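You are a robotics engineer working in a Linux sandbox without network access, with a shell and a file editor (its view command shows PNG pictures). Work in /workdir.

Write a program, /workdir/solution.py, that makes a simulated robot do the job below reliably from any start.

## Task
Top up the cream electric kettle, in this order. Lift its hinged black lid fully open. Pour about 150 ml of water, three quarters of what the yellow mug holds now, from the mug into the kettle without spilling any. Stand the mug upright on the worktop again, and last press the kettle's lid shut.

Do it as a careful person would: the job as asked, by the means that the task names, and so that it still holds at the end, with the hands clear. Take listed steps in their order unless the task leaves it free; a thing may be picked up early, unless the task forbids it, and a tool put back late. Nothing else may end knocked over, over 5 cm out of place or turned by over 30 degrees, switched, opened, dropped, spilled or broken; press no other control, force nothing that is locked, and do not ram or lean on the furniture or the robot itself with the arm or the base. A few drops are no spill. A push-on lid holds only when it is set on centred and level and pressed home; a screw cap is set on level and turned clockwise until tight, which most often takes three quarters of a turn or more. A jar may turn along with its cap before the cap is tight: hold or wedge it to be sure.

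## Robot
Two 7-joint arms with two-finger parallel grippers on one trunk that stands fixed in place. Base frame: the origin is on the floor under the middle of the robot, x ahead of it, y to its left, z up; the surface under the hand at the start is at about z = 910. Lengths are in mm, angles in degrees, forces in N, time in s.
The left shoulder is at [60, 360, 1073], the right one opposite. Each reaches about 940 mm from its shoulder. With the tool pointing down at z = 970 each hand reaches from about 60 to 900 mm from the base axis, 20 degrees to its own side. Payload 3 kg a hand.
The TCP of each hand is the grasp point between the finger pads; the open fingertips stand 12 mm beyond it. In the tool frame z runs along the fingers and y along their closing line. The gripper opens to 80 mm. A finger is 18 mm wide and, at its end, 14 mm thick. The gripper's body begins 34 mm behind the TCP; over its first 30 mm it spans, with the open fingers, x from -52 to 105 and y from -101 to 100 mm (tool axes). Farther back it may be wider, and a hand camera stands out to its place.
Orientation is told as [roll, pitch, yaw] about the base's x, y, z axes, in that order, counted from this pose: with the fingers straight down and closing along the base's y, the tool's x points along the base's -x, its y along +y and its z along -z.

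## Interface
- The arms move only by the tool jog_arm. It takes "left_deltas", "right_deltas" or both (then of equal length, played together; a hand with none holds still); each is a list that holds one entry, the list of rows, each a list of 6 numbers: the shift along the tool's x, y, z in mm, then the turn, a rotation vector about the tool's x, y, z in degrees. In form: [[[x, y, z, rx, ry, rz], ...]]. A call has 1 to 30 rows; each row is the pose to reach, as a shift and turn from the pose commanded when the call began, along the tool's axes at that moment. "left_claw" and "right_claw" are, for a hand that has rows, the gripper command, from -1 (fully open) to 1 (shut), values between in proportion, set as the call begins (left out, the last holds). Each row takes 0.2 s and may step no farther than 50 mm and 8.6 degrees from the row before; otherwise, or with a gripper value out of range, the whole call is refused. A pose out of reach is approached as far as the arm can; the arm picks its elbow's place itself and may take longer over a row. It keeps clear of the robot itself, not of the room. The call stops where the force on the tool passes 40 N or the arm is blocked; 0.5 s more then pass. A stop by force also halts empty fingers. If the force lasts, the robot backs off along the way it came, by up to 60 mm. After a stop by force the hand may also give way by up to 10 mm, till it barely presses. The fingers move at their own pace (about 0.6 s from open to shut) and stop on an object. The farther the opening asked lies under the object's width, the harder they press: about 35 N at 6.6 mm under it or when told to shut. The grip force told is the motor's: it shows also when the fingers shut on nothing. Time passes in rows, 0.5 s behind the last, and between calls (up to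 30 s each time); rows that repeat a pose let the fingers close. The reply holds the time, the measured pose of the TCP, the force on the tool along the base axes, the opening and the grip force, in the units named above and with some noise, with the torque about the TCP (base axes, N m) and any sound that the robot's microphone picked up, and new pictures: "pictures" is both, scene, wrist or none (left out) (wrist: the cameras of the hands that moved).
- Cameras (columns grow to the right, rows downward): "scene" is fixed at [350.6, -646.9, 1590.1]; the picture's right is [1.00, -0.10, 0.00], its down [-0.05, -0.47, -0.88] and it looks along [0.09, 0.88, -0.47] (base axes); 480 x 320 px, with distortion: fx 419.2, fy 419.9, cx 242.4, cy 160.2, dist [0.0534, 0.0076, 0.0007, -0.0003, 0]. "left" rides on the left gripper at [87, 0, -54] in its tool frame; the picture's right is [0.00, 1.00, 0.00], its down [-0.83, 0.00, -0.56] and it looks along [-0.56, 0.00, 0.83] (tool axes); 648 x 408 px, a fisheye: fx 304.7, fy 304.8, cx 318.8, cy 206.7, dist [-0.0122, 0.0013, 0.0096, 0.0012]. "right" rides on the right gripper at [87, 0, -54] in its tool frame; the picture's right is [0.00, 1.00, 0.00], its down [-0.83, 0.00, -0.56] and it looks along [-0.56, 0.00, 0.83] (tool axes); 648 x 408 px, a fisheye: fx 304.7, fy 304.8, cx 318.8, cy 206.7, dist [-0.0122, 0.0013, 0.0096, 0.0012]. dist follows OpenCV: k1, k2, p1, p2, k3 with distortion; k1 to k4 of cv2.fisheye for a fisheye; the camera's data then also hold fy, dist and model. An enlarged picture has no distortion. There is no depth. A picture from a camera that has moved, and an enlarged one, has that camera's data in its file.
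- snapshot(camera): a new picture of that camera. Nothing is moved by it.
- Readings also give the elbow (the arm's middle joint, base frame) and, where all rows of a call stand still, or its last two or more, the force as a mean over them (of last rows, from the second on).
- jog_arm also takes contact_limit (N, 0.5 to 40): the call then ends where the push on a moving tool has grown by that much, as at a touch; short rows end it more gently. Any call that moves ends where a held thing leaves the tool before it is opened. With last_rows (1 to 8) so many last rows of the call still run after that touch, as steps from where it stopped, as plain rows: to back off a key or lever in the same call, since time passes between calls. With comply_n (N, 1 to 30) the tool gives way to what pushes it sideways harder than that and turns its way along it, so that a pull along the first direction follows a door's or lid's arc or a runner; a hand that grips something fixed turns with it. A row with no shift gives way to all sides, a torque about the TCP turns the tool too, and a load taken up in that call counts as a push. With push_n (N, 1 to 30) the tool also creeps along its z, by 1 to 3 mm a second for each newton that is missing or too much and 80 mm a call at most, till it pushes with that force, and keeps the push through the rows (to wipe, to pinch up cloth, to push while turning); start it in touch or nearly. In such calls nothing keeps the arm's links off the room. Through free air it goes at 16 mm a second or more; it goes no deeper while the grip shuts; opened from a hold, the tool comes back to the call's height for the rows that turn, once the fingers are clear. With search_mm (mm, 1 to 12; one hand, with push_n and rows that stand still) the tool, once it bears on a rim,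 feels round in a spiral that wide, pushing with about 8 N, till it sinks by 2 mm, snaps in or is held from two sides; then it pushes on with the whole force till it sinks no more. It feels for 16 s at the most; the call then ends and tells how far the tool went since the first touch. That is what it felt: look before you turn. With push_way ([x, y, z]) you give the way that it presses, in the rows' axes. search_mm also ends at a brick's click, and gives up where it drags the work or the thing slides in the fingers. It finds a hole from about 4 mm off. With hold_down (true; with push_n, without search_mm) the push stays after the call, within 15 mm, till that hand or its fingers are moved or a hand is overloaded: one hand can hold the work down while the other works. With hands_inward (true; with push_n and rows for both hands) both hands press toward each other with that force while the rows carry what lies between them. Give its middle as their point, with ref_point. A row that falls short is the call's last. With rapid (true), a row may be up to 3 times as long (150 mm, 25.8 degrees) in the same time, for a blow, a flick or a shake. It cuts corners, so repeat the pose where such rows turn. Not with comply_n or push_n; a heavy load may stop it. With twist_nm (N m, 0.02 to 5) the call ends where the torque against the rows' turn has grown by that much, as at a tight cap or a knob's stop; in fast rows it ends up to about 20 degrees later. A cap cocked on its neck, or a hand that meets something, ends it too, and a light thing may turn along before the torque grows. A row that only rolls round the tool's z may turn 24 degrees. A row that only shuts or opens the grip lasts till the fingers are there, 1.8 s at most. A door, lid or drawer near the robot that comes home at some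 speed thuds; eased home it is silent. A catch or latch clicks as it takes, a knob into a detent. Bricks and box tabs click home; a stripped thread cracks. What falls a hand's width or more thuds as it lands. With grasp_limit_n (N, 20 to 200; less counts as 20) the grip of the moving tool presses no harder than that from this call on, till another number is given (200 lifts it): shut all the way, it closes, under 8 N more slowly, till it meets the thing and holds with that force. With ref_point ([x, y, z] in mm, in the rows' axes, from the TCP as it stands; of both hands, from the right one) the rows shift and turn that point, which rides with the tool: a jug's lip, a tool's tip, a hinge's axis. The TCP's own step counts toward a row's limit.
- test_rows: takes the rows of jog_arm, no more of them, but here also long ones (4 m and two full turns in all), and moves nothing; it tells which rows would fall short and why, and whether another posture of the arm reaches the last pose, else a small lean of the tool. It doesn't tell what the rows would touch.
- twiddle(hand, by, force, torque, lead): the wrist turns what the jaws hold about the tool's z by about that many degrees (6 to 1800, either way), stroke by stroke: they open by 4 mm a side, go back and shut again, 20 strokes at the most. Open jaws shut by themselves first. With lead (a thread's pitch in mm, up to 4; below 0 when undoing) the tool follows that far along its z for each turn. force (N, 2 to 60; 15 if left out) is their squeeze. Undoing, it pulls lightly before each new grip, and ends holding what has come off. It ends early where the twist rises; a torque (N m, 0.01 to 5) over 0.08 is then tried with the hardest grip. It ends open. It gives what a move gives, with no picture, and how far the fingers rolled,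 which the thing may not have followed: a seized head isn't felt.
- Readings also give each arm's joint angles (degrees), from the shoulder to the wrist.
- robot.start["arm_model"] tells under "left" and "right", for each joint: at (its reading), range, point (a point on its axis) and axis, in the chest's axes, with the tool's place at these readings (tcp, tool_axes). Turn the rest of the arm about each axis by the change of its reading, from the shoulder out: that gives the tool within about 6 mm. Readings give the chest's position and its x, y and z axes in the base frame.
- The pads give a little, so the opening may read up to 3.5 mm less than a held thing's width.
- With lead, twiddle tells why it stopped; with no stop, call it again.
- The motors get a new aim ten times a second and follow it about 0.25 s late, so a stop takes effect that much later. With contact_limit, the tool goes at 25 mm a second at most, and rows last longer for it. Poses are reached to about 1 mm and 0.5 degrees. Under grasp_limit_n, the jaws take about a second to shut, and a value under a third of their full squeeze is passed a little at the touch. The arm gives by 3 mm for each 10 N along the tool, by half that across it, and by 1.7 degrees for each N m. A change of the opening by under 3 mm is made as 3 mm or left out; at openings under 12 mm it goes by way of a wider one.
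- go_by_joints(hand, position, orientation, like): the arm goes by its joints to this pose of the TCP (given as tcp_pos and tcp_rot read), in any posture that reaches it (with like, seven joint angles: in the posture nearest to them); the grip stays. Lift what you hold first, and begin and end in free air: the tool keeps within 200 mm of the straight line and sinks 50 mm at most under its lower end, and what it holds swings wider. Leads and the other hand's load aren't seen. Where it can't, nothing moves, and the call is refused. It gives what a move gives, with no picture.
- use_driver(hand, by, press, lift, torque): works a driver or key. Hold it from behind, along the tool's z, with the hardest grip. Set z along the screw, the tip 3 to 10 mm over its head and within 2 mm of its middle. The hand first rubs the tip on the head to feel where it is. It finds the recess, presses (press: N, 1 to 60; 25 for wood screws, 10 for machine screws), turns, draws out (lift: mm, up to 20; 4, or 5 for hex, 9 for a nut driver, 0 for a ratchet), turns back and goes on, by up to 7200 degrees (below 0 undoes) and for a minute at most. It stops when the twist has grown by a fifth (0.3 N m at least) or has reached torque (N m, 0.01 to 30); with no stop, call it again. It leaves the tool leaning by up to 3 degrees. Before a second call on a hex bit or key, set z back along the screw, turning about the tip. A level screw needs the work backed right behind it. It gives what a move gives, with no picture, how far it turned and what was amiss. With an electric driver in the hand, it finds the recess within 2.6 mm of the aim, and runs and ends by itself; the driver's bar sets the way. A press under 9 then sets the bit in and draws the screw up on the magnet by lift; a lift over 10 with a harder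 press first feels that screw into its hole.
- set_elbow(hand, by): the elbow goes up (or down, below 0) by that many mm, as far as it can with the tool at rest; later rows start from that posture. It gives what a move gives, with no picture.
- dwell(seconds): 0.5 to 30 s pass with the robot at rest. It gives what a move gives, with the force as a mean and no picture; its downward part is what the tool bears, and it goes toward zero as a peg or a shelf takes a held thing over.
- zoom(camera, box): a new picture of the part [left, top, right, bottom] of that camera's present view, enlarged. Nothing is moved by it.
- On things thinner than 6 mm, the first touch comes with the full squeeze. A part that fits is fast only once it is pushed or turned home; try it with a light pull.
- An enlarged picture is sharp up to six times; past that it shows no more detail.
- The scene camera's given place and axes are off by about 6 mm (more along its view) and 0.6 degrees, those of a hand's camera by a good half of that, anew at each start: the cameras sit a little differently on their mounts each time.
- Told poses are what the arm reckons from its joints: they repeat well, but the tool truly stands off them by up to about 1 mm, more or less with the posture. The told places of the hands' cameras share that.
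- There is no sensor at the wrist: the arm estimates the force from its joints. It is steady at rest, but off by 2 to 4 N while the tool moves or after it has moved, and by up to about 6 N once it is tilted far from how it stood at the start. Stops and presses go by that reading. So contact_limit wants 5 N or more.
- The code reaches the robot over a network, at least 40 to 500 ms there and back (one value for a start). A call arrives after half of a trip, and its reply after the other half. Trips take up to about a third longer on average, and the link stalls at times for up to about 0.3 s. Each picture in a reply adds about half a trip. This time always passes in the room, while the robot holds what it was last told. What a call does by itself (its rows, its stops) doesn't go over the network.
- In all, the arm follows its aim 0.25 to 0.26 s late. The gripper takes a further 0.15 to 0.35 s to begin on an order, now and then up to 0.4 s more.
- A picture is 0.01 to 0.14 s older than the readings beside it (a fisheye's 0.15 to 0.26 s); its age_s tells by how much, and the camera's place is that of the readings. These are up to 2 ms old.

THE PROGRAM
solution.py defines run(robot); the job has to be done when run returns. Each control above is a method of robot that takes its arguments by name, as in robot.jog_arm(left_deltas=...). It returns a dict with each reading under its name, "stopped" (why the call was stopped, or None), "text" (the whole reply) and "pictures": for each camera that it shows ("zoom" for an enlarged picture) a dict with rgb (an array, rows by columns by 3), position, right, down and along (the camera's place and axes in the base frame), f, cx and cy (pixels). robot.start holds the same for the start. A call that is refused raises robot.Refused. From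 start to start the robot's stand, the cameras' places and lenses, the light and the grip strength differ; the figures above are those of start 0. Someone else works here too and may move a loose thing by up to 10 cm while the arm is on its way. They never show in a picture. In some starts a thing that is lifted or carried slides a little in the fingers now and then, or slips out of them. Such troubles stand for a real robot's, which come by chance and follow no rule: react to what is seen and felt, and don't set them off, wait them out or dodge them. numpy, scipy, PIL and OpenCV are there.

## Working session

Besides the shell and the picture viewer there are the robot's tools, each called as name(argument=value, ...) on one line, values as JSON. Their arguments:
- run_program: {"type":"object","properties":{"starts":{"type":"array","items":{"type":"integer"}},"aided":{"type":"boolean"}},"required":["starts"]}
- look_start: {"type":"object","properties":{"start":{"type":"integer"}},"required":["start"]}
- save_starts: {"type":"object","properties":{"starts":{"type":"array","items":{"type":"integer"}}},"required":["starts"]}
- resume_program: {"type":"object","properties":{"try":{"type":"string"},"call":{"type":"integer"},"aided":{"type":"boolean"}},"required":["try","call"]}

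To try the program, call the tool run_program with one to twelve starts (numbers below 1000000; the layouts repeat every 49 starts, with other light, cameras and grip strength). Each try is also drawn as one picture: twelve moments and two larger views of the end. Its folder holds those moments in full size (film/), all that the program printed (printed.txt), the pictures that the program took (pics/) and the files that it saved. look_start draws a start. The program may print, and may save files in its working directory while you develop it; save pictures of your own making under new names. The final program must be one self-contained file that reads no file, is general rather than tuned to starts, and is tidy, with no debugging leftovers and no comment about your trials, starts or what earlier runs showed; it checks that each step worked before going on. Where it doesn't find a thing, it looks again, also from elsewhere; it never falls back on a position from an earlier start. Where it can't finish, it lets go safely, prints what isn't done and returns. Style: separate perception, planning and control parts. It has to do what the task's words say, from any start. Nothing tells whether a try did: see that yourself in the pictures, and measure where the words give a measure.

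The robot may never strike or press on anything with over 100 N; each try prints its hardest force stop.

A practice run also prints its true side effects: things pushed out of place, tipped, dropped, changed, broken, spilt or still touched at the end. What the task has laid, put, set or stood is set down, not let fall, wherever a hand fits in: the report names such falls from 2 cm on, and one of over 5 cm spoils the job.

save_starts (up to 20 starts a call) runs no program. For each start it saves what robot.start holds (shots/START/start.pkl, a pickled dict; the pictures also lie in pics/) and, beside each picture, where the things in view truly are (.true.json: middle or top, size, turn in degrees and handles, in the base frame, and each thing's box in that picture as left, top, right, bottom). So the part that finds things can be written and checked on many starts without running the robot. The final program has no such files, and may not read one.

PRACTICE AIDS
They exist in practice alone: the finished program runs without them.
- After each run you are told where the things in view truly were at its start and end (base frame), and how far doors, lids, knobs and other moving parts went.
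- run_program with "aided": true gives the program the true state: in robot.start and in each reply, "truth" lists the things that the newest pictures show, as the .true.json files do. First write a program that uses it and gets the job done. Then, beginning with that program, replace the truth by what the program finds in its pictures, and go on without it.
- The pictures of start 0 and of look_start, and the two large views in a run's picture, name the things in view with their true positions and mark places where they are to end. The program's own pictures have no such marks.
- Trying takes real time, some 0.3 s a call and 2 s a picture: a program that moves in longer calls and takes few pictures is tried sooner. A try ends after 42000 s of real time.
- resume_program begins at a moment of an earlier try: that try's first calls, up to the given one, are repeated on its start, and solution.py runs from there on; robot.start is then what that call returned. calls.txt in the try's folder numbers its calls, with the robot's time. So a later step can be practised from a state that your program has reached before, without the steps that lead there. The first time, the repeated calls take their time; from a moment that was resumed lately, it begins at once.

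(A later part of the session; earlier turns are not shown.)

run_program(starts=[20,21,22,23,24,25,26,27,28,29,30,31])

```text
start 20: the program ran to its end; ended at 140 s after 65 calls; force stops 0; side effects: none; picture: runs/013_start20/film.png
truly, at the start (base frame, mm): kettle lid middle [619.0, -35.0, 1125.0], turned to -0.0 degrees (shut 0.0, open 82.0); mug middle [399.0, 114.0, 956.0], turned -60.0 degrees; kettle middle [620.0, -7.0, 1024.0], turned 90.0 degrees
truly, at the end (base frame, mm): kettle lid middle [621.0, -34.0, 1125.0], turned to -0.0 degrees (shut 0.0, open 82.0); mug middle [402.0, 114.0, 956.0], turned -61.0 degrees; kettle middle [621.0, -6.0, 1024.0], turned 91.0 degrees; kettle base middle [620.0, -38.0, 921.0], turned 90.0 degrees; teaspoon middle [370.0, -60.0, 917.0], turned 80.0 degrees; kettle switch middle [717.0, 19.0, 948.0], turned to 0.0 degrees (shut 0.0, open 14.0); kettle base socket switch middle [891.0, 80.0, 1163.0], turned to 10.0 degrees (shut -10.0, open 10.0); kettle base plug middle [894.0, 80.0, 1100.0], turned -90.0 degrees; toaster lever middle [601.0, -400.0, 1036.0], slid to -0.0 (shut 0.0, open 76.0); frying pan middle [502.0, 331.0, 963.0], turned -60.0 degrees
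truly, parts that move: kettle lid turns from 0 (shut) to 82 (open) degrees: -0 at the start, -0 to 81.9 on the way, -0 at the end; toaster lever slides from 0 (shut) to 76 (open) mm: -0 at the start, -0 to -0 on the way, -0 at the end; toaster browning dial turns from 0 (shut) to 250 (open) degrees: 100 at the start, 100 to 100 on the way, 100 at the end; kettle switch turns from 0 (shut) to 14 (open) degrees: 0 at the start, 0 to 0 on the way, 0 at the end; kettle base socket switch turns from -10 (shut) to 10 (open) degrees: 10 at the start, 10 to 10 on the way, 10 at the end; toaster socket switch turns from -10 (shut) to 10 (open) degrees: 10 at the start, 10 to 10 on the way, 10 at the end; toaster cancel button slides from 0 (shut) to 2 (open) mm: -0 at the start, -0 to -0 on the way, -0 at the end; cooker oven dial turns from 0 (shut) to 260 (open) degrees: 0 at the start, 0 to 0 on the way, 0 at the end
Done: about 148 ml of the mug's 200 ml poured, and the lid latched.
WALL 1065

start 21: the program ran to its end; ended at 137 s after 64 calls; force stops 0; side effects: none; picture: runs/013_start21/film.png
truly, at the start (base frame, mm): kettle lid middle [719.0, -85.0, 1125.0], turned to -0.0 degrees (shut 0.0, open 82.0); mug middle [499.0, 64.0, 956.0], turned -60.0 degrees; kettle middle [720.0, -57.0, 1024.0], turned 90.0 degrees; cooker side unit worktop top [688.0, -1200.0, 910.0], turned -90.0 degrees
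truly, at the end (base frame, mm): kettle lid middle [720.0, -86.0, 1125.0], turned to -0.0 degrees (shut 0.0, open 82.0); mug middle [500.0, 64.0, 956.0], turned -60.0 degrees; kettle middle [719.0, -58.0, 1024.0], turned 91.0 degrees; teaspoon middle [470.0, -110.0, 917.0], turned 80.0 degrees; kettle base middle [720.0, -88.0, 921.0], turned 90.0 degrees; kettle switch middle [816.0, -32.0, 948.0], turned to 0.0 degrees (shut 0.0, open 14.0); kettle base socket switch middle [991.0, 30.0, 1163.0], turned to 10.0 degrees (shut -10.0, open 10.0); toaster lever middle [701.0, -450.0, 1036.0], slid to -0.0 (shut 0.0, open 76.0); kettle base plug middle [994.0, 30.0, 1100.0], turned -90.0 degrees
truly, parts that move: kettle lid turns from 0 (shut) to 82 (open) degrees: -0 at the start, -0 to 82 on the way, -0 at the end; kettle switch turns from 0 (shut) to 14 (open) degrees: 0 at the start, 0 to 0 on the way, 0 at the end; kettle base socket switch turns from -10 (shut) to 10 (open) degrees: 10 at the start, 10 to 10 on the way, 10 at the end; toaster lever slides from 0 (shut) to 76 (open) mm: -0 at the start, -0 to -0 on the way, -0 at the end; toaster socket switch turns from -10 (shut) to 10 (open) degrees: 10 at the start, 10 to 10 on the way, 10 at the end; toaster cancel button slides from 0 (shut) to 2 (open) mm: -0 at the start, -0 to -0 on the way, -0 at the end; cooker oven dial turns from 0 (shut) to 260 (open) degrees: 0 at the start, 0 to 0 on the way, 0 at the end; cooker front right knob turns from 180 (shut) to 0 (open) degrees: 180 at the start, 180 to 180 on the way, 180 at the end
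Done: about 150 ml of the mug's 200 ml poured, and the lid latched.
WALL 1124

start 22: the program ran to its end; ended at 147 s after 64 calls; force stops 0; side effects: none; picture: runs/013_start22/film.png
truly, at the start (base frame, mm): kettle lid middle [619.0, -85.0, 1125.0], turned to -0.0 degrees (shut 0.0, open 82.0); mug middle [399.0, 64.0, 956.0], turned -60.0 degrees; kettle middle [620.0, -57.0, 1024.0], turned 90.0 degrees; cooker side unit worktop top [588.0, -1200.0, 910.0], turned -90.0 degrees
truly, at the end (base frame, mm): kettle lid middle [622.0, -85.0, 1125.0], turned to -0.0 degrees (shut 0.0, open 82.0); mug middle [401.0, 63.0, 956.0], turned -60.0 degrees; kettle middle [622.0, -57.0, 1024.0], turned 91.0 degrees; cooker side unit worktop top [588.0, -1200.0, 910.0], turned -90.0 degrees; kettle base middle [620.0, -88.0, 921.0], turned 90.0 degrees; teaspoon middle [370.0, -110.0, 917.0], turned 80.0 degrees; kettle switch middle [718.0, -31.0, 948.0], turned to 0.0 degrees (shut 0.0, open 14.0); kettle base socket switch middle [891.0, 30.0, 1163.0], turned to 10.0 degrees (shut -10.0, open 10.0); kettle base plug middle [894.0, 30.0, 1100.0], turned -90.0 degrees; toaster lever middle [601.0, -450.0, 1036.0], slid to -0.0 (shut 0.0, open 76.0); saucepan lid middle [458.0, 633.0, 1035.0], turned -60.0 degrees
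truly, parts that move: kettle lid turns from 0 (shut) to 82 (open) degrees: -0 at the start, -0 to 82 on the way, -0 at the end; toaster lever slides from 0 (shut) to 76 (open) mm: -0 at the start, -0 to -0 on the way, -0 at the end; kettle switch turns from 0 (shut) to 14 (open) degrees: 0 at the start, 0 to 0 on the way, 0 at the end; kettle base socket switch turns from -10 (shut) to 10 (open) degrees: 10 at the start, 10 to 10 on the way, 10 at the end; toaster socket switch turns from -10 (shut) to 10 (open) degrees: 10 at the start, 10 to 10 on the way, 10 at the end; toaster cancel button slides from 0 (shut) to 2 (open) mm: -0 at the start, -0 to -0 on the way, -0 at the end; cooker oven dial turns from 0 (shut) to 260 (open) degrees: 0 at the start, 0 to 0 on the way, 0 at the end; cooker front right knob turns from 180 (shut) to 0 (open) degrees: 180 at the start, 180 to 180 on the way, 180 at the end
Done: about 150 ml of the mug's 200 ml poured, and the lid latched.
WALL 1095

start 23: the program ran to its end; ended at 144 s after 65 calls; force stops 0; side effects: none; picture: runs/013_start23/film.png
truly, at the start (base frame, mm): kettle lid middle [669.0, -135.0, 1125.0], turned to -0.0 degrees (shut 0.0, open 82.0); mug middle [449.0, 14.0, 956.0], turned -60.0 degrees; kettle middle [670.0, -107.0, 1024.0], turned 90.0 degrees; cooker side unit worktop top [638.0, -1250.0, 910.0], turned -90.0 degrees
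truly, at the end (base frame, mm): kettle lid middle [670.0, -134.0, 1125.0], turned to -0.0 degrees (shut 0.0, open 82.0); mug middle [451.0, 15.0, 956.0], turned -56.0 degrees; kettle middle [670.0, -106.0, 1024.0], turned 90.0 degrees; kettle base middle [670.0, -138.0, 921.0], turned 90.0 degrees; teaspoon middle [420.0, -160.0, 917.0], turned 80.0 degrees; kettle switch middle [767.0, -82.0, 948.0], turned to 0.0 degrees (shut 0.0, open 14.0); kettle base socket switch middle [941.0, -20.0, 1163.0], turned to 10.0 degrees (shut -10.0, open 10.0); toaster lever middle [651.0, -500.0, 1036.0], slid to -0.0 (shut 0.0, open 76.0); kettle base plug middle [944.0, -20.0, 1100.0], turned -90.0 degrees; saucepan lid middle [508.0, 583.0, 1035.0], turned -60.0 degrees
truly, parts that move: kettle lid turns from 0 (shut) to 82 (open) degrees: -0 at the start, -0 to 82 on the way, -0 at the end; kettle switch turns from 0 (shut) to 14 (open) degrees: 0 at the start, 0 to 0 on the way, 0 at the end; kettle base socket switch turns from -10 (shut) to 10 (open) degrees: 10 at the start, 10 to 10 on the way, 10 at the end; toaster lever slides from 0 (shut) to 76 (open) mm: -0 at the start, -0 to -0 on the way, -0 at the end; toaster socket switch turns from -10 (shut) to 10 (open) degrees: 10 at the start, 10 to 10 on the way, 10 at the end; toaster cancel button slides from 0 (shut) to 2 (open) mm: -0 at the start, -0 to -0 on the way, -0 at the end; cooker oven dial turns from 0 (shut) to 260 (open) degrees: 0 at the start, 0 to 0 on the way, 0 at the end; cooker front right knob turns from 180 (shut) to 0 (open) degrees: 180 at the start, 180 to 180 on the way, 180 at the end
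Done: about 149 ml of the mug's 200 ml poured, and the lid latched.
WALL 1162

start 24: the program ran to its end; ended at 141 s after 64 calls; force stops 0; side effects: none; picture: runs/013_start24/film.png
truly, at the start (base frame, mm): kettle lid middle [669.0, -85.0, 1125.0], turned to -0.0 degrees (shut 0.0, open 82.0); mug middle [449.0, 64.0, 956.0], turned -60.0 degrees; kettle middle [670.0, -57.0, 1024.0], turned 90.0 degrees; cooker side unit worktop top [638.0, -1200.0, 910.0], turned -90.0 degrees
truly, at the end (base frame, mm): kettle lid middle [671.0, -85.0, 1125.0], turned to -0.0 degrees (shut 0.0, open 82.0); mug middle [452.0, 64.0, 956.0], turned -56.0 degrees; kettle middle [671.0, -57.0, 1024.0], turned 91.0 degrees; kettle base middle [670.0, -88.0, 921.0], turned 90.0 degrees; teaspoon middle [420.0, -110.0, 917.0], turned 80.0 degrees; kettle switch middle [768.0, -32.0, 948.0], turned to 0.0 degrees (shut 0.0, open 14.0); kettle base socket switch middle [941.0, 30.0, 1163.0], turned to 10.0 degrees (shut -10.0, open 10.0); toaster lever middle [651.0, -450.0, 1036.0], slid to -0.0 (shut 0.0, open 76.0); kettle base plug middle [944.0, 30.0, 1100.0], turned -90.0 degrees
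truly, parts that move: kettle lid turns from 0 (shut) to 82 (open) degrees: -0 at the start, -0 to 81.9 on the way, -0 at the end; kettle switch turns from 0 (shut) to 14 (open) degrees: 0 at the start, 0 to 0 on the way, 0 at the end; kettle base socket switch turns from -10 (shut) to 10 (open) degrees: 10 at the start, 10 to 10 on the way, 10 at the end; toaster lever slides from 0 (shut) to 76 (open) mm: -0 at the start, -0 to -0 on the way, -0 at the end; toaster socket switch turns from -10 (shut) to 10 (open) degrees: 10 at the start, 10 to 10 on the way, 10 at the end; toaster cancel button slides from 0 (shut) to 2 (open) mm: -0 at the start, -0 to -0 on the way, -0 at the end; cooker oven dial turns from 0 (shut) to 260 (open) degrees: 0 at the start, 0 to 0 on the way, 0 at the end; cooker front right knob turns from 180 (shut) to 0 (open) degrees: 180 at the start, 180 to 180 on the way, 180 at the end
Done: about 150 ml of the mug's 200 ml poured, and the lid latched.
WALL 1156

start 25: the program ran to its end; ended at 148 s after 64 calls; force stops 0; side effects: none; picture: runs/013_start25/film.png
truly, at the start (base frame, mm): kettle lid middle [719.0, -85.0, 1125.0], turned to -0.0 degrees (shut 0.0, open 82.0); mug middle [499.0, 64.0, 956.0], turned -60.0 degrees; kettle middle [720.0, -57.0, 1024.0], turned 90.0 degrees; cooker side unit worktop top [688.0, -1200.0, 910.0], turned -90.0 degrees; toaster lever middle [701.0, -450.0, 1036.0], slid to -0.0 (shut 0.0, open 76.0)
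truly, at the end (base frame, mm): kettle lid middle [720.0, -83.0, 1125.0], turned to -0.0 degrees (shut 0.0, open 82.0); mug middle [502.0, 62.0, 956.0], turned -60.0 degrees; kettle middle [721.0, -55.0, 1024.0], turned 90.0 degrees; kettle base middle [720.0, -88.0, 921.0], turned 90.0 degrees; teaspoon middle [470.0, -110.0, 917.0], turned 80.0 degrees; kettle switch middle [817.0, -30.0, 948.0], turned to 0.0 degrees (shut 0.0, open 14.0); kettle base socket switch middle [991.0, 30.0, 1163.0], turned to 10.0 degrees (shut -10.0, open 10.0); toaster lever middle [701.0, -450.0, 1036.0], slid to -0.0 (shut 0.0, open 76.0); kettle base plug middle [994.0, 30.0, 1100.0], turned -90.0 degrees
truly, parts that move: kettle lid turns from 0 (shut) to 82 (open) degrees: -0 at the start, -0 to 82 on the way, -0 at the end; toaster lever slides from 0 (shut) to 76 (open) mm: -0 at the start, -0 to -0 on the way, -0 at the end; kettle switch turns from 0 (shut) to 14 (open) degrees: 0 at the start, 0 to 0 on the way, 0 at the end; kettle base socket switch turns from -10 (shut) to 10 (open) degrees: 10 at the start, 10 to 10 on the way, 10 at the end; toaster socket switch turns from -10 (shut) to 10 (open) degrees: 10 at the start, 10 to 10 on the way, 10 at the end; toaster cancel button slides from 0 (shut) to 2 (open) mm: -0 at the start, -0 to -0 on the way, -0 at the end; cooker oven dial turns from 0 (shut) to 260 (open) degrees: 0 at the start, 0 to 0 on the way, 0 at the end; cooker front right knob turns from 180 (shut) to 0 (open) degrees: 180 at the start, 180 to 180 on the way, 180 at the end
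Done: about 148 ml of the mug's 200 ml poured, and the lid latched.
WALL 1129

start 26: the program ran to its end; ended at 143 s after 64 calls; force stops 0; side effects: none; picture: runs/013_start26/film.png
truly, at the start (base frame, mm): kettle lid middle [619.0, -85.0, 1125.0], turned to -0.0 degrees (shut 0.0, open 82.0); mug middle [399.0, 64.0, 956.0], turned -60.0 degrees; kettle middle [620.0, -57.0, 1024.0], turned 90.0 degrees; cooker side unit worktop top [588.0, -1200.0, 910.0], turned -90.0 degrees
truly, at the end (base frame, mm): kettle lid middle [620.0, -83.0, 1125.0], turned to -0.0 degrees (shut 0.0, open 82.0); mug middle [403.0, 64.0, 956.0], turned -55.0 degrees; kettle middle [620.0, -55.0, 1024.0], turned 91.0 degrees; kettle base middle [620.0, -88.0, 921.0], turned 90.0 degrees; teaspoon middle [370.0, -110.0, 917.0], turned 80.0 degrees; kettle switch middle [716.0, -30.0, 948.0], turned to 0.0 degrees (shut 0.0, open 14.0); kettle base socket switch middle [891.0, 30.0, 1163.0], turned to 10.0 degrees (shut -10.0, open 10.0); saucepan lid middle [458.0, 633.0, 1035.0], turned -60.0 degrees; kettle base plug middle [894.0, 30.0, 1100.0], turned -90.0 degrees; toaster lever middle [601.0, -450.0, 1036.0], slid to -0.0 (shut 0.0, open 76.0)
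truly, parts that move: kettle lid turns from 0 (shut) to 82 (open) degrees: -0 at the start, -0 to 82 on the way, -0 at the end; toaster lever slides from 0 (shut) to 76 (open) mm: -0 at the start, -0 to -0 on the way, -0 at the end; toaster cancel button slides from 0 (shut) to 2 (open) mm: -0 at the start, -0 to -0 on the way, -0 at the end; kettle switch turns from 0 (shut) to 14 (open) degrees: 0 at the start, 0 to 0 on the way, 0 at the end; kettle base socket switch turns from -10 (shut) to 10 (open) degrees: 10 at the start, 10 to 10 on the way, 10 at the end; toaster socket switch turns from -10 (shut) to 10 (open) degrees: 10 at the start, 10 to 10 on the way, 10 at the end; cooker oven dial turns from 0 (shut) to 260 (open) degrees: 0 at the start, 0 to 0 on the way, 0 at the end; cooker front right knob turns from 180 (shut) to 0 (open) degrees: 180 at the start, 180 to 180 on the way, 180 at the end
Done: about 146 ml of the mug's 199 ml poured, and the lid latched.
WALL 1188

start 27: the program ran to its end; ended at 143 s after 69 calls; force stops 0; side effects: tea mug tipped; spilled 198 ml or g; spilled 198 ml, and the words allow no drop; tea mug was dropped, not set down; something was spilt; picture: runs/013_start27/film.png
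truly, at the start (base frame, mm): kettle lid middle [669.0, -135.0, 1125.0], turned to -0.0 degrees (shut 0.0, open 82.0); mug middle [449.0, 14.0, 956.0], turned -60.0 degrees; kettle middle [670.0, -107.0, 1024.0], turned 90.0 degrees; cooker side unit worktop top [638.0, -1250.0, 910.0], turned -90.0 degrees
truly, at the end (base frame, mm): kettle lid middle [670.0, -85.0, 1182.0], turned to 81.7 degrees (shut 0.0, open 82.0); mug middle [195.0, -220.0, 30.0], turned -169.0 degrees; kettle middle [670.0, -107.0, 1024.0], turned 91.0 degrees; teaspoon middle [420.0, -160.0, 917.0], turned 80.0 degrees; kettle base middle [670.0, -138.0, 921.0], turned 90.0 degrees; kettle switch middle [767.0, -82.0, 948.0], turned to 0.0 degrees (shut 0.0, open 14.0); kettle base socket switch middle [941.0, -20.0, 1163.0], turned to 10.0 degrees (shut -10.0, open 10.0); saucepan lid middle [508.0, 583.0, 1035.0], turned -60.0 degrees; kettle base plug middle [944.0, -20.0, 1100.0], turned -90.0 degrees; tea bag middle [793.0, 75.0, 918.0], turned -88.0 degrees
truly, parts that move: kettle lid turns from 0 (shut) to 82 (open) degrees: -0 at the start, -0 to 81.7 on the way, 81.7 at the end; kettle switch turns from 0 (shut) to 14 (open) degrees: 0 at the start, 0 to 0 on the way, 0 at the end; kettle base socket switch turns from -10 (shut) to 10 (open) degrees: 10 at the start, 10 to 10 on the way, 10 at the end; toaster lever slides from 0 (shut) to 76 (open) mm: -0 at the start, -0 to -0 on the way, -0 at the end; toaster socket switch turns from -10 (shut) to 10 (open) degrees: 10 at the start, 10 to 10 on the way, 10 at the end; cooker oven dial turns from 0 (shut) to 260 (open) degrees: 0 at the start, 0 to 0 on the way, 0 at the end; cooker front right knob turns from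 180 (shut) to 0 (open) degrees: 180 at the start, 180 to 180 on the way, 180 at the end; cooker back right knob turns from 180 (shut) to 0 (open) degrees: 180 at the start, 180 to 180 on the way, 180 at the end
Trouble: the mug slipped out of the fingers.
Trouble: no upright mug is to be found.
Trouble: no upright mug is to be found.
Not done: pour the water and stand the mug back; shut the lid.
WALL 1101

start 28: the program ran to its end; ended at 148 s after 64 calls; force stops 0; side effects: none; picture: runs/013_start28/film.png
truly, at the start (base frame, mm): kettle lid middle [669.0, -85.0, 1125.0], turned to -0.0 degrees (shut 0.0, open 82.0); mug middle [449.0, 64.0, 956.0], turned -60.0 degrees; kettle middle [670.0, -57.0, 1024.0], turned 90.0 degrees; cooker side unit worktop top [638.0, -1200.0, 910.0], turned -90.0 degrees
truly, at the end (base frame, mm): kettle lid middle [670.0, -84.0, 1125.0], turned to -0.0 degrees (shut 0.0, open 82.0); mug middle [453.0, 63.0, 956.0], turned -61.0 degrees; kettle middle [670.0, -56.0, 1024.0], turned 91.0 degrees; cooker side unit worktop top [638.0, -1200.0, 910.0], turned -90.0 degrees; kettle base middle [670.0, -88.0, 921.0], turned 90.0 degrees; teaspoon middle [420.0, -110.0, 917.0], turned 80.0 degrees; kettle switch middle [766.0, -31.0, 948.0], turned to 0.0 degrees (shut 0.0, open 14.0); kettle base socket switch middle [941.0, 30.0, 1163.0], turned to 10.0 degrees (shut -10.0, open 10.0); toaster lever middle [651.0, -450.0, 1036.0], slid to -0.0 (shut 0.0, open 76.0); kettle base plug middle [944.0, 30.0, 1100.0], turned -90.0 degrees
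truly, parts that move: kettle lid turns from 0 (shut) to 82 (open) degrees: -0 at the start, -0 to 82 on the way, -0 at the end; kettle switch turns from 0 (shut) to 14 (open) degrees: 0 at the start, 0 to 0 on the way, 0 at the end; kettle base socket switch turns from -10 (shut) to 10 (open) degrees: 10 at the start, 10 to 10 on the way, 10 at the end; toaster lever slides from 0 (shut) to 76 (open) mm: -0 at the start, -0 to -0 on the way, -0 at the end; toaster socket switch turns from -10 (shut) to 10 (open) degrees: 10 at the start, 10 to 10 on the way, 10 at the end; toaster cancel button slides from 0 (shut) to 2 (open) mm: -0 at the start, -0 to -0 on the way, -0 at the end; cooker oven dial turns from 0 (shut) to 260 (open) degrees: 0 at the start, 0 to 0 on the way, 0 at the end; cooker front right knob turns from 180 (shut) to 0 (open) degrees: 180 at the start, 180 to 180 on the way, 180 at the end
Done: about 151 ml of the mug's 200 ml poured, and the lid latched.
WALL 1082

start 29: the program ran to its end; ended at 180 s after 69 calls; force stops 0; side effects: none; picture: runs/013_start29/film.png
truly, at the start (base frame, mm): kettle lid middle [719.0, -85.0, 1125.0], turned to -0.0 degrees (shut 0.0, open 82.0); mug middle [499.0, 64.0, 956.0], turned -60.0 degrees; kettle middle [720.0, -57.0, 1024.0], turned 90.0 degrees; toaster lever middle [701.0, -450.0, 1036.0], slid to -0.0 (shut 0.0, open 76.0)
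truly, at the end (base frame, mm): kettle lid middle [720.0, -84.0, 1125.0], turned to -0.0 degrees (shut 0.0, open 82.0); mug middle [503.0, 64.0, 956.0], turned -56.0 degrees; kettle middle [720.0, -56.0, 1024.0], turned 90.0 degrees; kettle base middle [720.0, -88.0, 921.0], turned 90.0 degrees; teaspoon middle [470.0, -110.0, 917.0], turned 80.0 degrees; kettle switch middle [816.0, -32.0, 948.0], turned to 0.0 degrees (shut 0.0, open 14.0); kettle base socket switch middle [991.0, 30.0, 1163.0], turned to 10.0 degrees (shut -10.0, open 10.0); kettle base plug middle [994.0, 30.0, 1100.0], turned -90.0 degrees; toaster lever middle [701.0, -450.0, 1036.0], slid to -0.0 (shut 0.0, open 76.0)
truly, parts that move: kettle lid turns from 0 (shut) to 82 (open) degrees: -0 at the start, -0 to 81.8 on the way, -0 at the end; toaster lever slides from 0 (shut) to 76 (open) mm: -0 at the start, -0 to -0 on the way, -0 at the end; kettle switch turns from 0 (shut) to 14 (open) degrees: 0 at the start, 0 to 0 on the way, 0 at the end; kettle base socket switch turns from -10 (shut) to 10 (open) degrees: 10 at the start, 10 to 10 on the way, 10 at the end; toaster socket switch turns from -10 (shut) to 10 (open) degrees: 10 at the start, 10 to 10 on the way, 10 at the end; toaster cancel button slides from 0 (shut) to 2 (open) mm: -0 at the start, -0 to -0 on the way, -0 at the end; cooker oven dial turns from 0 (shut) to 260 (open) degrees: 0 at the start, 0 to 0 on the way, 0 at the end; cooker front right knob turns from 180 (shut) to 0 (open) degrees: 180 at the start, 180 to 180 on the way, 180 at the end
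Done: about 150 ml of the mug's 200 ml poured, and the lid latched.
WALL 1339

start 30: the program ran to its end; ended at 146 s after 64 calls; force stops 0; side effects: none; picture: runs/013_start30/film.png
truly, at the start (base frame, mm): kettle lid middle [619.0, -85.0, 1125.0], turned to -0.0 degrees (shut 0.0, open 82.0); mug middle [399.0, 64.0, 956.0], turned -60.0 degrees; kettle middle [620.0, -57.0, 1024.0], turned 90.0 degrees; cooker side unit worktop top [588.0, -1200.0, 910.0], turned -90.0 degrees; cooker hood light button middle [436.0, 390.0, 1683.0], slid to -0.0 (shut 0.0, open 2.0); toaster lever middle [601.0, -450.0, 1036.0], slid to -0.0 (shut 0.0, open 76.0)
truly, at the end (base frame, mm): kettle lid middle [619.0, -82.0, 1125.0], turned to -0.0 degrees (shut 0.0, open 82.0); mug middle [399.0, 64.0, 956.0], turned -60.0 degrees; kettle middle [619.0, -54.0, 1024.0], turned 91.0 degrees; cooker side unit worktop top [588.0, -1200.0, 910.0], turned -90.0 degrees; kettle base middle [620.0, -88.0, 921.0], turned 90.0 degrees; teaspoon middle [370.0, -110.0, 917.0], turned 80.0 degrees; kettle switch middle [716.0, -29.0, 948.0], turned to 0.0 degrees (shut 0.0, open 14.0); cooker hood light button middle [436.0, 390.0, 1683.0], slid to -0.0 (shut 0.0, open 2.0); kettle base socket switch middle [891.0, 30.0, 1163.0], turned to 10.0 degrees (shut -10.0, open 10.0); kettle base plug middle [894.0, 30.0, 1100.0], turned -90.0 degrees; saucepan lid middle [458.0, 633.0, 1035.0], turned -60.0 degrees; toaster lever middle [601.0, -450.0, 1036.0], slid to -0.0 (shut 0.0, open 76.0)
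truly, parts that move: kettle lid turns from 0 (shut) to 82 (open) degrees: -0 at the start, -0 to 81.9 on the way, -0 at the end; cooker hood light button slides from 0 (shut) to 2 (open) mm: -0 at the start, -0 to -0 on the way, -0 at the end; toaster lever slides from 0 (shut) to 76 (open) mm: -0 at the start, -0 to -0 on the way, -0 at the end; kettle switch turns from 0 (shut) to 14 (open) degrees: 0 at the start, 0 to 0 on the way, 0 at the end; kettle base socket switch turns from -10 (shut) to 10 (open) degrees: 10 at the start, 10 to 10 on the way, 10 at the end; toaster socket switch turns from -10 (shut) to 10 (open) degrees: 10 at the start, 10 to 10 on the way, 10 at the end; toaster cancel button slides from 0 (shut) to 2 (open) mm: -0 at the start, -0 to -0 on the way, -0 at the end; cooker oven dial turns from 0 (shut) to 260 (open) degrees: 0 at the start, 0 to 0 on the way, 0 at the end
Done: about 150 ml of the mug's 200 ml poured, and the lid latched.
WALL 1146

start 31: the program ran to its end; ended at 148 s after 64 calls; force stops 0; side effects: none; picture: runs/013_start31/film.png
truly, at the start (base frame, mm): kettle lid middle [669.0, -135.0, 1125.0], turned to -0.0 degrees (shut 0.0, open 82.0); mug middle [449.0, 14.0, 956.0], turned -60.0 degrees; kettle middle [670.0, -107.0, 1024.0], turned 90.0 degrees; toaster lever middle [651.0, -500.0, 1036.0], slid to -0.0 (shut 0.0, open 76.0); toaster middle [682.0, -500.0, 1005.0], turned -90.0 degrees
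truly, at the end (base frame, mm): kettle lid middle [670.0, -133.0, 1125.0], turned to -0.0 degrees (shut 0.0, open 82.0); mug middle [452.0, 14.0, 956.0], turned -60.0 degrees; kettle middle [670.0, -105.0, 1024.0], turned 91.0 degrees; kettle base middle [670.0, -138.0, 921.0], turned 90.0 degrees; teaspoon middle [420.0, -160.0, 917.0], turned 80.0 degrees; kettle switch middle [767.0, -80.0, 948.0], turned to 0.0 degrees (shut 0.0, open 14.0); kettle base socket switch middle [941.0, -20.0, 1163.0], turned to 10.0 degrees (shut -10.0, open 10.0); kettle base plug middle [944.0, -20.0, 1100.0], turned -90.0 degrees; saucepan lid middle [508.0, 583.0, 1035.0], turned -60.0 degrees; toaster lever middle [651.0, -500.0, 1036.0], slid to -0.0 (shut 0.0, open 76.0)
truly, parts that move: kettle lid turns from 0 (shut) to 82 (open) degrees: -0 at the start, -0 to 81.8 on the way, -0 at the end; toaster lever slides from 0 (shut) to 76 (open) mm: -0 at the start, -0 to -0 on the way, -0 at the end; kettle switch turns from 0 (shut) to 14 (open) degrees: 0 at the start, 0 to 0 on the way, 0 at the end; kettle base socket switch turns from -10 (shut) to 10 (open) degrees: 10 at the start, 10 to 10 on the way, 10 at the end; toaster socket switch turns from -10 (shut) to 10 (open) degrees: 10 at the start, 10 to 10 on the way, 10 at the end; cooker oven dial turns from 0 (shut) to 260 (open) degrees: 0 at the start, 0 to 0 on the way, 0 at the end; cooker front right knob turns from 180 (shut) to 0 (open) degrees: 180 at the start, 180 to 180 on the way, 180 at the end; cooker back right knob turns from 180 (shut) to 0 (open) degrees: 180 at the start, 180 to 180 on the way, 180 at the end
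Done: about 147 ml of the mug's 200 ml poured, and the lid latched.
WALL 1199
```

```bash
cd /workdir; sed -n '/^#26 /,/^#39 /p' runs/013_start27/log.txt | sed -e "s/{'pictures': 'wrist'}//" | grep -v camera_mount | cut -c1-230; echo; sed -n '/^#29 /,/^#50 /p' runs/013_start29/log.txt | sed -e "s/{'pictures': 'wrist'}//" | grep -v camera_mount | cut -c1-135 | head -48
```

```text
#26 t=62.8 [1] right p=[395.0, 24.3, 1083.7] r=[-0.2, 54.9, 179.5] F=[0.9, 0.4, -0.7] w=79.8 g=0.1 q=[56, -15, 2, 142, -74, 46, -68]  
      > find_mug  [ 440.    32.  1002.5] 0.20s
      > measure_mug  [ 441.1   30.4 1002.5] 0.02s
      > handle_azimuth  -62.0 0.00s
#27 t=65.2 [6] right p=[361.8, 35.5, 986.7] r=[-164.3, 90.0, 12.0] F=[0.3, 0.7, 0.2] w=79.8 g=0.1 q=[61, 10, 15, 144, -100, 88, -27]  
#28 t=66.0 [1] right p=[362.3, 35.4, 986.5] r=[76.0, 90.0, -107.7] F=[0.7, 0.5, -0.4] w=79.8 g=0.1 q=[61, 10, 15, 144, -100, 88, -27]  
      > find_mug  [ 444.    28.  1002.5] 0.16s
      > measure_mug  [ 442.    29.9 1002.5] 0.02s
#29 t=70.2 [16] right p=[436.9, 31.0, 967.1] r=[84.1, 90.0, -99.7] F=[-0.8, -0.1, 0.6] w=79.8 g=0.2 q=[56, 15, 10, 139, -110, 83, -25] {'contact_limit': 8.0, 'pictures': 'wrist'} 
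      > measure_held_mug  Pose([ 441.4   29.7 1003.2], [ 0.2  0.1 -4. ]) 0.10s
#30 t=72.4 [5] right p=[437.0, 30.7, 966.8] r=[67.6, 90.0, -116.1] F=[-0.3, -0.2, 0.3] w=77.9 g=22.7 q=[56, 15, 10, 139, -110, 83, -25] {'right_claw': 1.0} 
#31 t=73.3 [1] right p=[437.0, 30.7, 966.8] r=[67.5, 90.0, -116.2] F=[-0.2, -0.3, 0.3] w=77.9 g=22.8 q=[56, 15, 10, 139, -110, 83, -25]  
      > measure_held_mug  Pose([ 441.5   30.4 1003.3], [ 0.1  0.1 -4. ]) 0.08s
      > water_volume  201.5 0.02s
#32 t=75.3 [6] right p=[437.2, 31.1, 1087.0] r=[33.1, 89.8, -150.6] F=[0.1, -0.1, 0.1] w=25.5 g=0.0 q=[54, -2, 10, 141, -107, 75, -39]  STOP stopped in row 6 (right hand): the held thing left the tool; the commanded pose is now th
       ['heard: thud', 'stopped in row 6 (right hand): the held thing left the tool; the commanded pose is now the measured one']
#33 t=77.7 [5] right p=[437.2, 31.2, 1087.1] r=[29.6, 89.8, -154.0] F=[-0.1, 0.0, 0.2] w=79.4 g=0.0 q=[54, -2, 10, 141, -107, 75, -39] {'right_claw': -1.0} 
       ['heard: thud']
#34 t=81.3 [15] right p=[366.9, 35.8, 1107.4] r=[29.4, 89.8, -154.2] F=[0.8, 0.6, -1.0] w=79.4 g=0.0 q=[58, -8, 16, 144, -98, 80, -42] {'contact_limit': 15.0} 
#35 t=83.6 [8] right p=[516.0, -80.6, 1236.9] r=[0.3, 49.7, 176.5] F=[0.1, 0.7, 1.1] w=79.4 g=0.0 q=[55, -23, -15, 131, -57, 46, -105]  
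#36 t=85.9 [8] right p=[396.4, 33.0, 1083.7] r=[-0.1, 55.1, 175.8] F=[0.1, -0.3, 0.6] w=79.4 g=0.1 q=[58, -12, 3, 139, -72, 51, -67] {'right_claw': -1.0} 
#37 t=86.7 [1] right p=[396.3, 33.1, 1083.6] r=[-0.1, 54.9, 175.9] F=[0.2, 0.2, -0.1] w=79.4 g=0.1 q=[58, -12, 3, 140, -71, 51, -67]  
      > find_mug  None 0.19s
#38 t=89.2 [7] right p=[396.2, 33.8, 1269.9] r=[-0.1, 54.8, 175.9] F=[0.8, 0.1, 0.2] w=79.4 g=0.1 q=[61, -21, 2, 125, -57, 63, -92]  
#39 t=91.4 [7] right p=[400.6, -149.9, 1269.4] r=[0.0, 48.2, -179.9] F=[0.5, -0.3, 0.3] w=79.4 g=0.0 q=[60, -50, -12, 145, -53, 59, -113]  

#29 t=78.6 [17] right p=[486.5, 81.3, 967.5] r=[-148.5, 89.9, 27.5] F=[-1.3, 2.8, 0.1] w=79.8 g=0.1 q=[64, 23, -2, 126, -110, 78, -28] 
      > measure_held_mug  Pose([ 491.3   79.8 1003.2], [ 0.3  0.5 -4. ]) 0.08s
#30 t=81.3 [5] right p=[486.9, 81.1, 967.4] r=[-161.8, 89.8, 14.1] F=[-0.3, 2.7, -0.3] w=77.7 g=27.1 q=[64, 23, -2, 126, -110, 78, -28]
#31 t=82.4 [1] right p=[486.9, 81.1, 967.4] r=[-161.8, 89.8, 14.1] F=[-0.5, 2.7, -0.2] w=77.7 g=27.0 q=[64, 23, -2, 126, -110, 78, -28]
      > measure_held_mug  Pose([ 491.7   80.5 1003.3], [ 0.3  0.5 -4.1]) 0.08s
      > water_volume  None 0.02s
#32 t=84.8 [6] right p=[487.5, 80.4, 1087.5] r=[-179.6, 89.5, -3.5] F=[-1.5, 3.0, -5.4] w=77.4 g=26.1 q=[63, 8, -1, 128, -109, 74, -41]
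      > measure_held_mug  Pose([ 492.3   79.7 1122.8], [ 0.4  0.4 -3.9]) 0.08s
      > kettle_in_place  True 0.00s
#33 t=87.9 [9] right p=[515.1, -59.9, 1227.0] r=[140.7, 89.1, -38.4] F=[-0.8, 2.4, -7.3] w=77.4 g=26.4 q=[55, -22, -11, 141, -120, 53, 
      > measure_held_mug  Pose([ 519.8  -59.8 1262.3], [-0.3  0.1  0.9]) 0.09s
#34 t=90.2 [go_by_joints] right p=[515.0, -61.0, 1226.4] r=[174.7, 88.9, -4.1] F=[0.1, 4.8, -6.0] w=77.4 g=25.8 q=[85, -28, -36, 143, -
#35 t=92.1 [go_by_joints] right p=[515.4, -61.2, 1226.1] r=[175.7, 89.0, -3.2] F=[-0.8, 2.8, -6.7] w=77.4 g=25.7 q=[113, -47, -58, 145,
#36 t=94.5 [7] right p=[656.3, -122.0, 1190.8] r=[177.4, 89.1, -1.4] F=[-1.6, 2.7, -6.1] w=76.8 g=24.7 q=[116, -47, -78, 131, -150, 65,
      > measure_held_mug  Pose([ 661.7 -122.3 1224.3], [0.6 1.1 1.2]) 0.09s
#37 t=97.9 [10] right p=[698.8, -117.8, 1192.0] r=[33.1, 61.6, -116.6] F=[-1.2, 1.4, -3.8] w=77.1 g=25.4 q=[121, -34, -98, 110, -109, 1
      > lid_in_place  True 0.00s
      > measure_held_mug  Pose([ 711.  -102.7 1215.9], [-20.   18.9  29.5]) 0.10s
      > tilt_leaving  77.5 0.00s
#38 t=104.4 [26] right p=[698.5, -117.8, 1195.6] r=[31.6, 59.0, -118.1] F=[-1.0, -0.5, -4.7] w=77.1 g=25.6 q=[121, -30, -99, 111, -97, 
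#39 t=107.6 [10] right p=[653.5, -122.6, 1196.6] r=[74.1, 88.6, -104.6] F=[0.3, 3.0, -2.0] w=77.1 g=25.4 q=[112, -37, -77, 130, -145, 5
#40 t=108.7 [1] right p=[653.3, -122.3, 1196.4] r=[77.9, 88.6, -100.8] F=[-0.6, 3.0, -2.1] w=77.1 g=25.1 q=[112, -37, -77, 130, -145, 5
      > measure_held_mug  Pose([ 660.7 -122.1 1223.9], [ 0.3 -4.9  1.3]) 0.07s
      > water_volume  69.0 0.01s
#41 t=112.1 [10] right p=[697.5, -117.9, 1199.1] r=[28.1, 54.6, -122.3] F=[0.0, 1.8, -4.1] w=77.1 g=25.8 q=[119, -36, -91, 113, -88, 19
      > lid_in_place  True 0.00s
      > measure_held_mug  Pose([ 712.2 -102.2 1217.8], [-21.4  21.6  29.1]) 0.08s
      > tilt_leaving  77.5 0.00s
#42 t=118.6 [26] right p=[697.1, -118.2, 1199.2] r=[28.3, 54.6, -122.0] F=[-0.1, 0.7, -3.0] w=77.1 g=24.9 q=[118, -34, -92, 113, -86, 1
#43 t=121.5 [10] right p=[651.3, -122.9, 1199.7] r=[16.1, 84.6, -162.8] F=[0.5, 1.6, -2.9] w=77.1 g=25.0 q=[108, -31, -74, 128, -136, 5
#44 t=122.6 [1] right p=[651.5, -123.0, 1199.5] r=[16.1, 84.5, -162.8] F=[0.6, 1.5, -3.0] w=77.1 g=25.2 q=[108, -31, -74, 128, -136, 52
      > measure_held_mug  Pose([ 661.3 -122.7 1226.2], [0.1 0.2 1. ]) 0.05s
      > water_volume  49.7 0.01s
#45 t=125.2 [7] right p=[509.4, -60.5, 1234.7] r=[16.4, 84.5, -162.5] F=[0.0, 2.5, -4.3] w=77.1 g=25.2 q=[100, -38, -47, 142, -121, 69,
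      > measure_held_mug  Pose([ 519.2  -60.2 1261.4], [0.1 0.1 1. ]) 0.06s
#46 t=127.3 [go_by_joints] right p=[509.3, -60.5, 1234.7] r=[16.5, 84.6, -162.4] F=[-0.5, 3.2, -3.0] w=77.1 g=25.4 q=[74, -27, -27, 140
#47 t=129.0 [go_by_joints] right p=[509.8, -60.8, 1234.5] r=[14.9, 84.5, -163.9] F=[-0.9, 3.0, -2.5] w=77.1 g=24.6 q=[52, -23, -9, 140,
#48 t=131.8 [9] right p=[481.5, 80.7, 1096.1] r=[20.8, 84.5, -162.9] F=[-1.0, 1.3, -2.5] w=77.1 g=25.5 q=[58, 5, 3, 128, -104, 68, -47]
      > measure_held_mug  Pose([ 491.3   80.4 1122.8], [-0.2  0.1 -3.8]) 0.08s
#49 t=133.9 [5] right p=[482.3, 81.0, 996.2] r=[20.4, 84.9, -163.7] F=[0.4, 2.3, -3.5] w=77.1 g=25.0 q=[58, 17, 3, 127, -108, 73, -36] 
      > measure_held_mug  Pose([ 492.    80.5 1023. ], [-0.2 -0.3 -4.2]) 0.07s
#50 t=136.2 [5] right p=[482.7, 80.7, 976.7] r=[18.5, 85.0, -165.7] F=[0.5, 0.3, 2.0] w=77.1 g=25.1 q=[58, 20, 3, 127, -108, 74, -34] {
```

View /workdir/runs/013_start27/film.png

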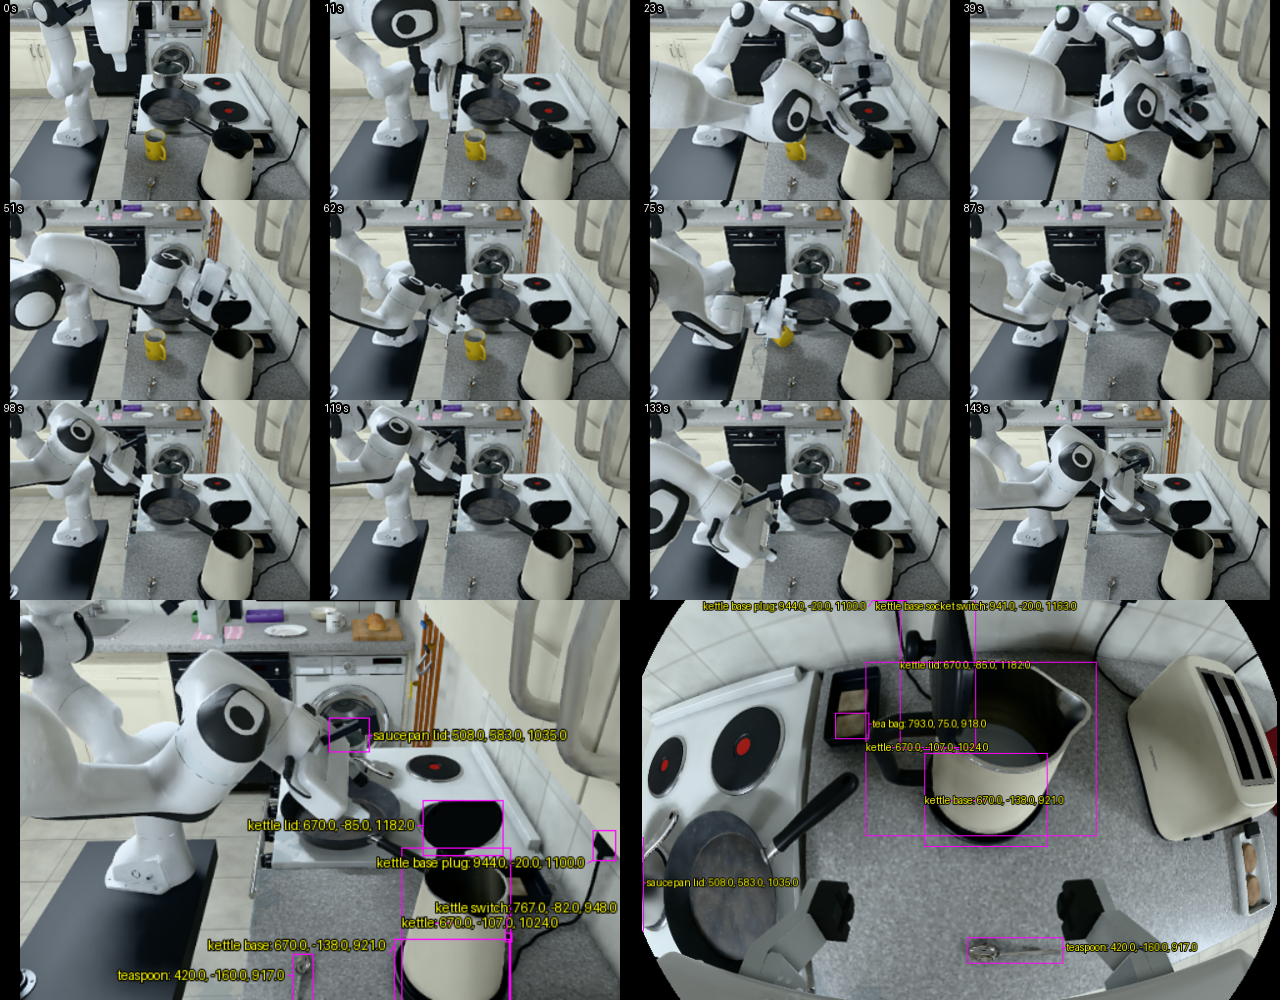

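```bash
cd /workdir; ls; wc -l src/*.py; cat dev/build.sh; ls runs | tail -20; ls runs/013_start27 runs/013_start27/film
```

```text
dev
pics
runs
shots
solution.py
src
start0
  115 src/a_head.py
   69 src/b_model.py
  121 src/c_view.py
  160 src/d_find.py
  128 src/e_plan.py
   89 src/f_arm.py
  298 src/g_job.py
   30 src/z_run.py
 1010 total
#!/bin/sh
# build.sh [spy]
cd /workdir; cat src/*.py > solution.py; [ "$1" = spy ] && cat dev/spy.py >> solution.py; python3 -c "import ast;ast.parse(open('solution.py').read())" && wc -l solution.py
012_start14
012_start15
012_start16
012_start5
012_start6
012_start7
012_start8
012_start9
013_start20
013_start21
013_start22
013_start23
013_start24
013_start25
013_start26
013_start27
013_start28
013_start29
013_start30
013_start31
runs/013_start27:
calls.txt
film
film.png
log.txt
pics
printed.txt
solution.py

runs/013_start27/film:
00_0s.png
01_11s.png
02_23s.png
03_39s.png
04_51s.png
05_62s.png
06_75s.png
07_87s.png
08_98s.png
09_119s.png
10_133s.png
11_143s.png
```

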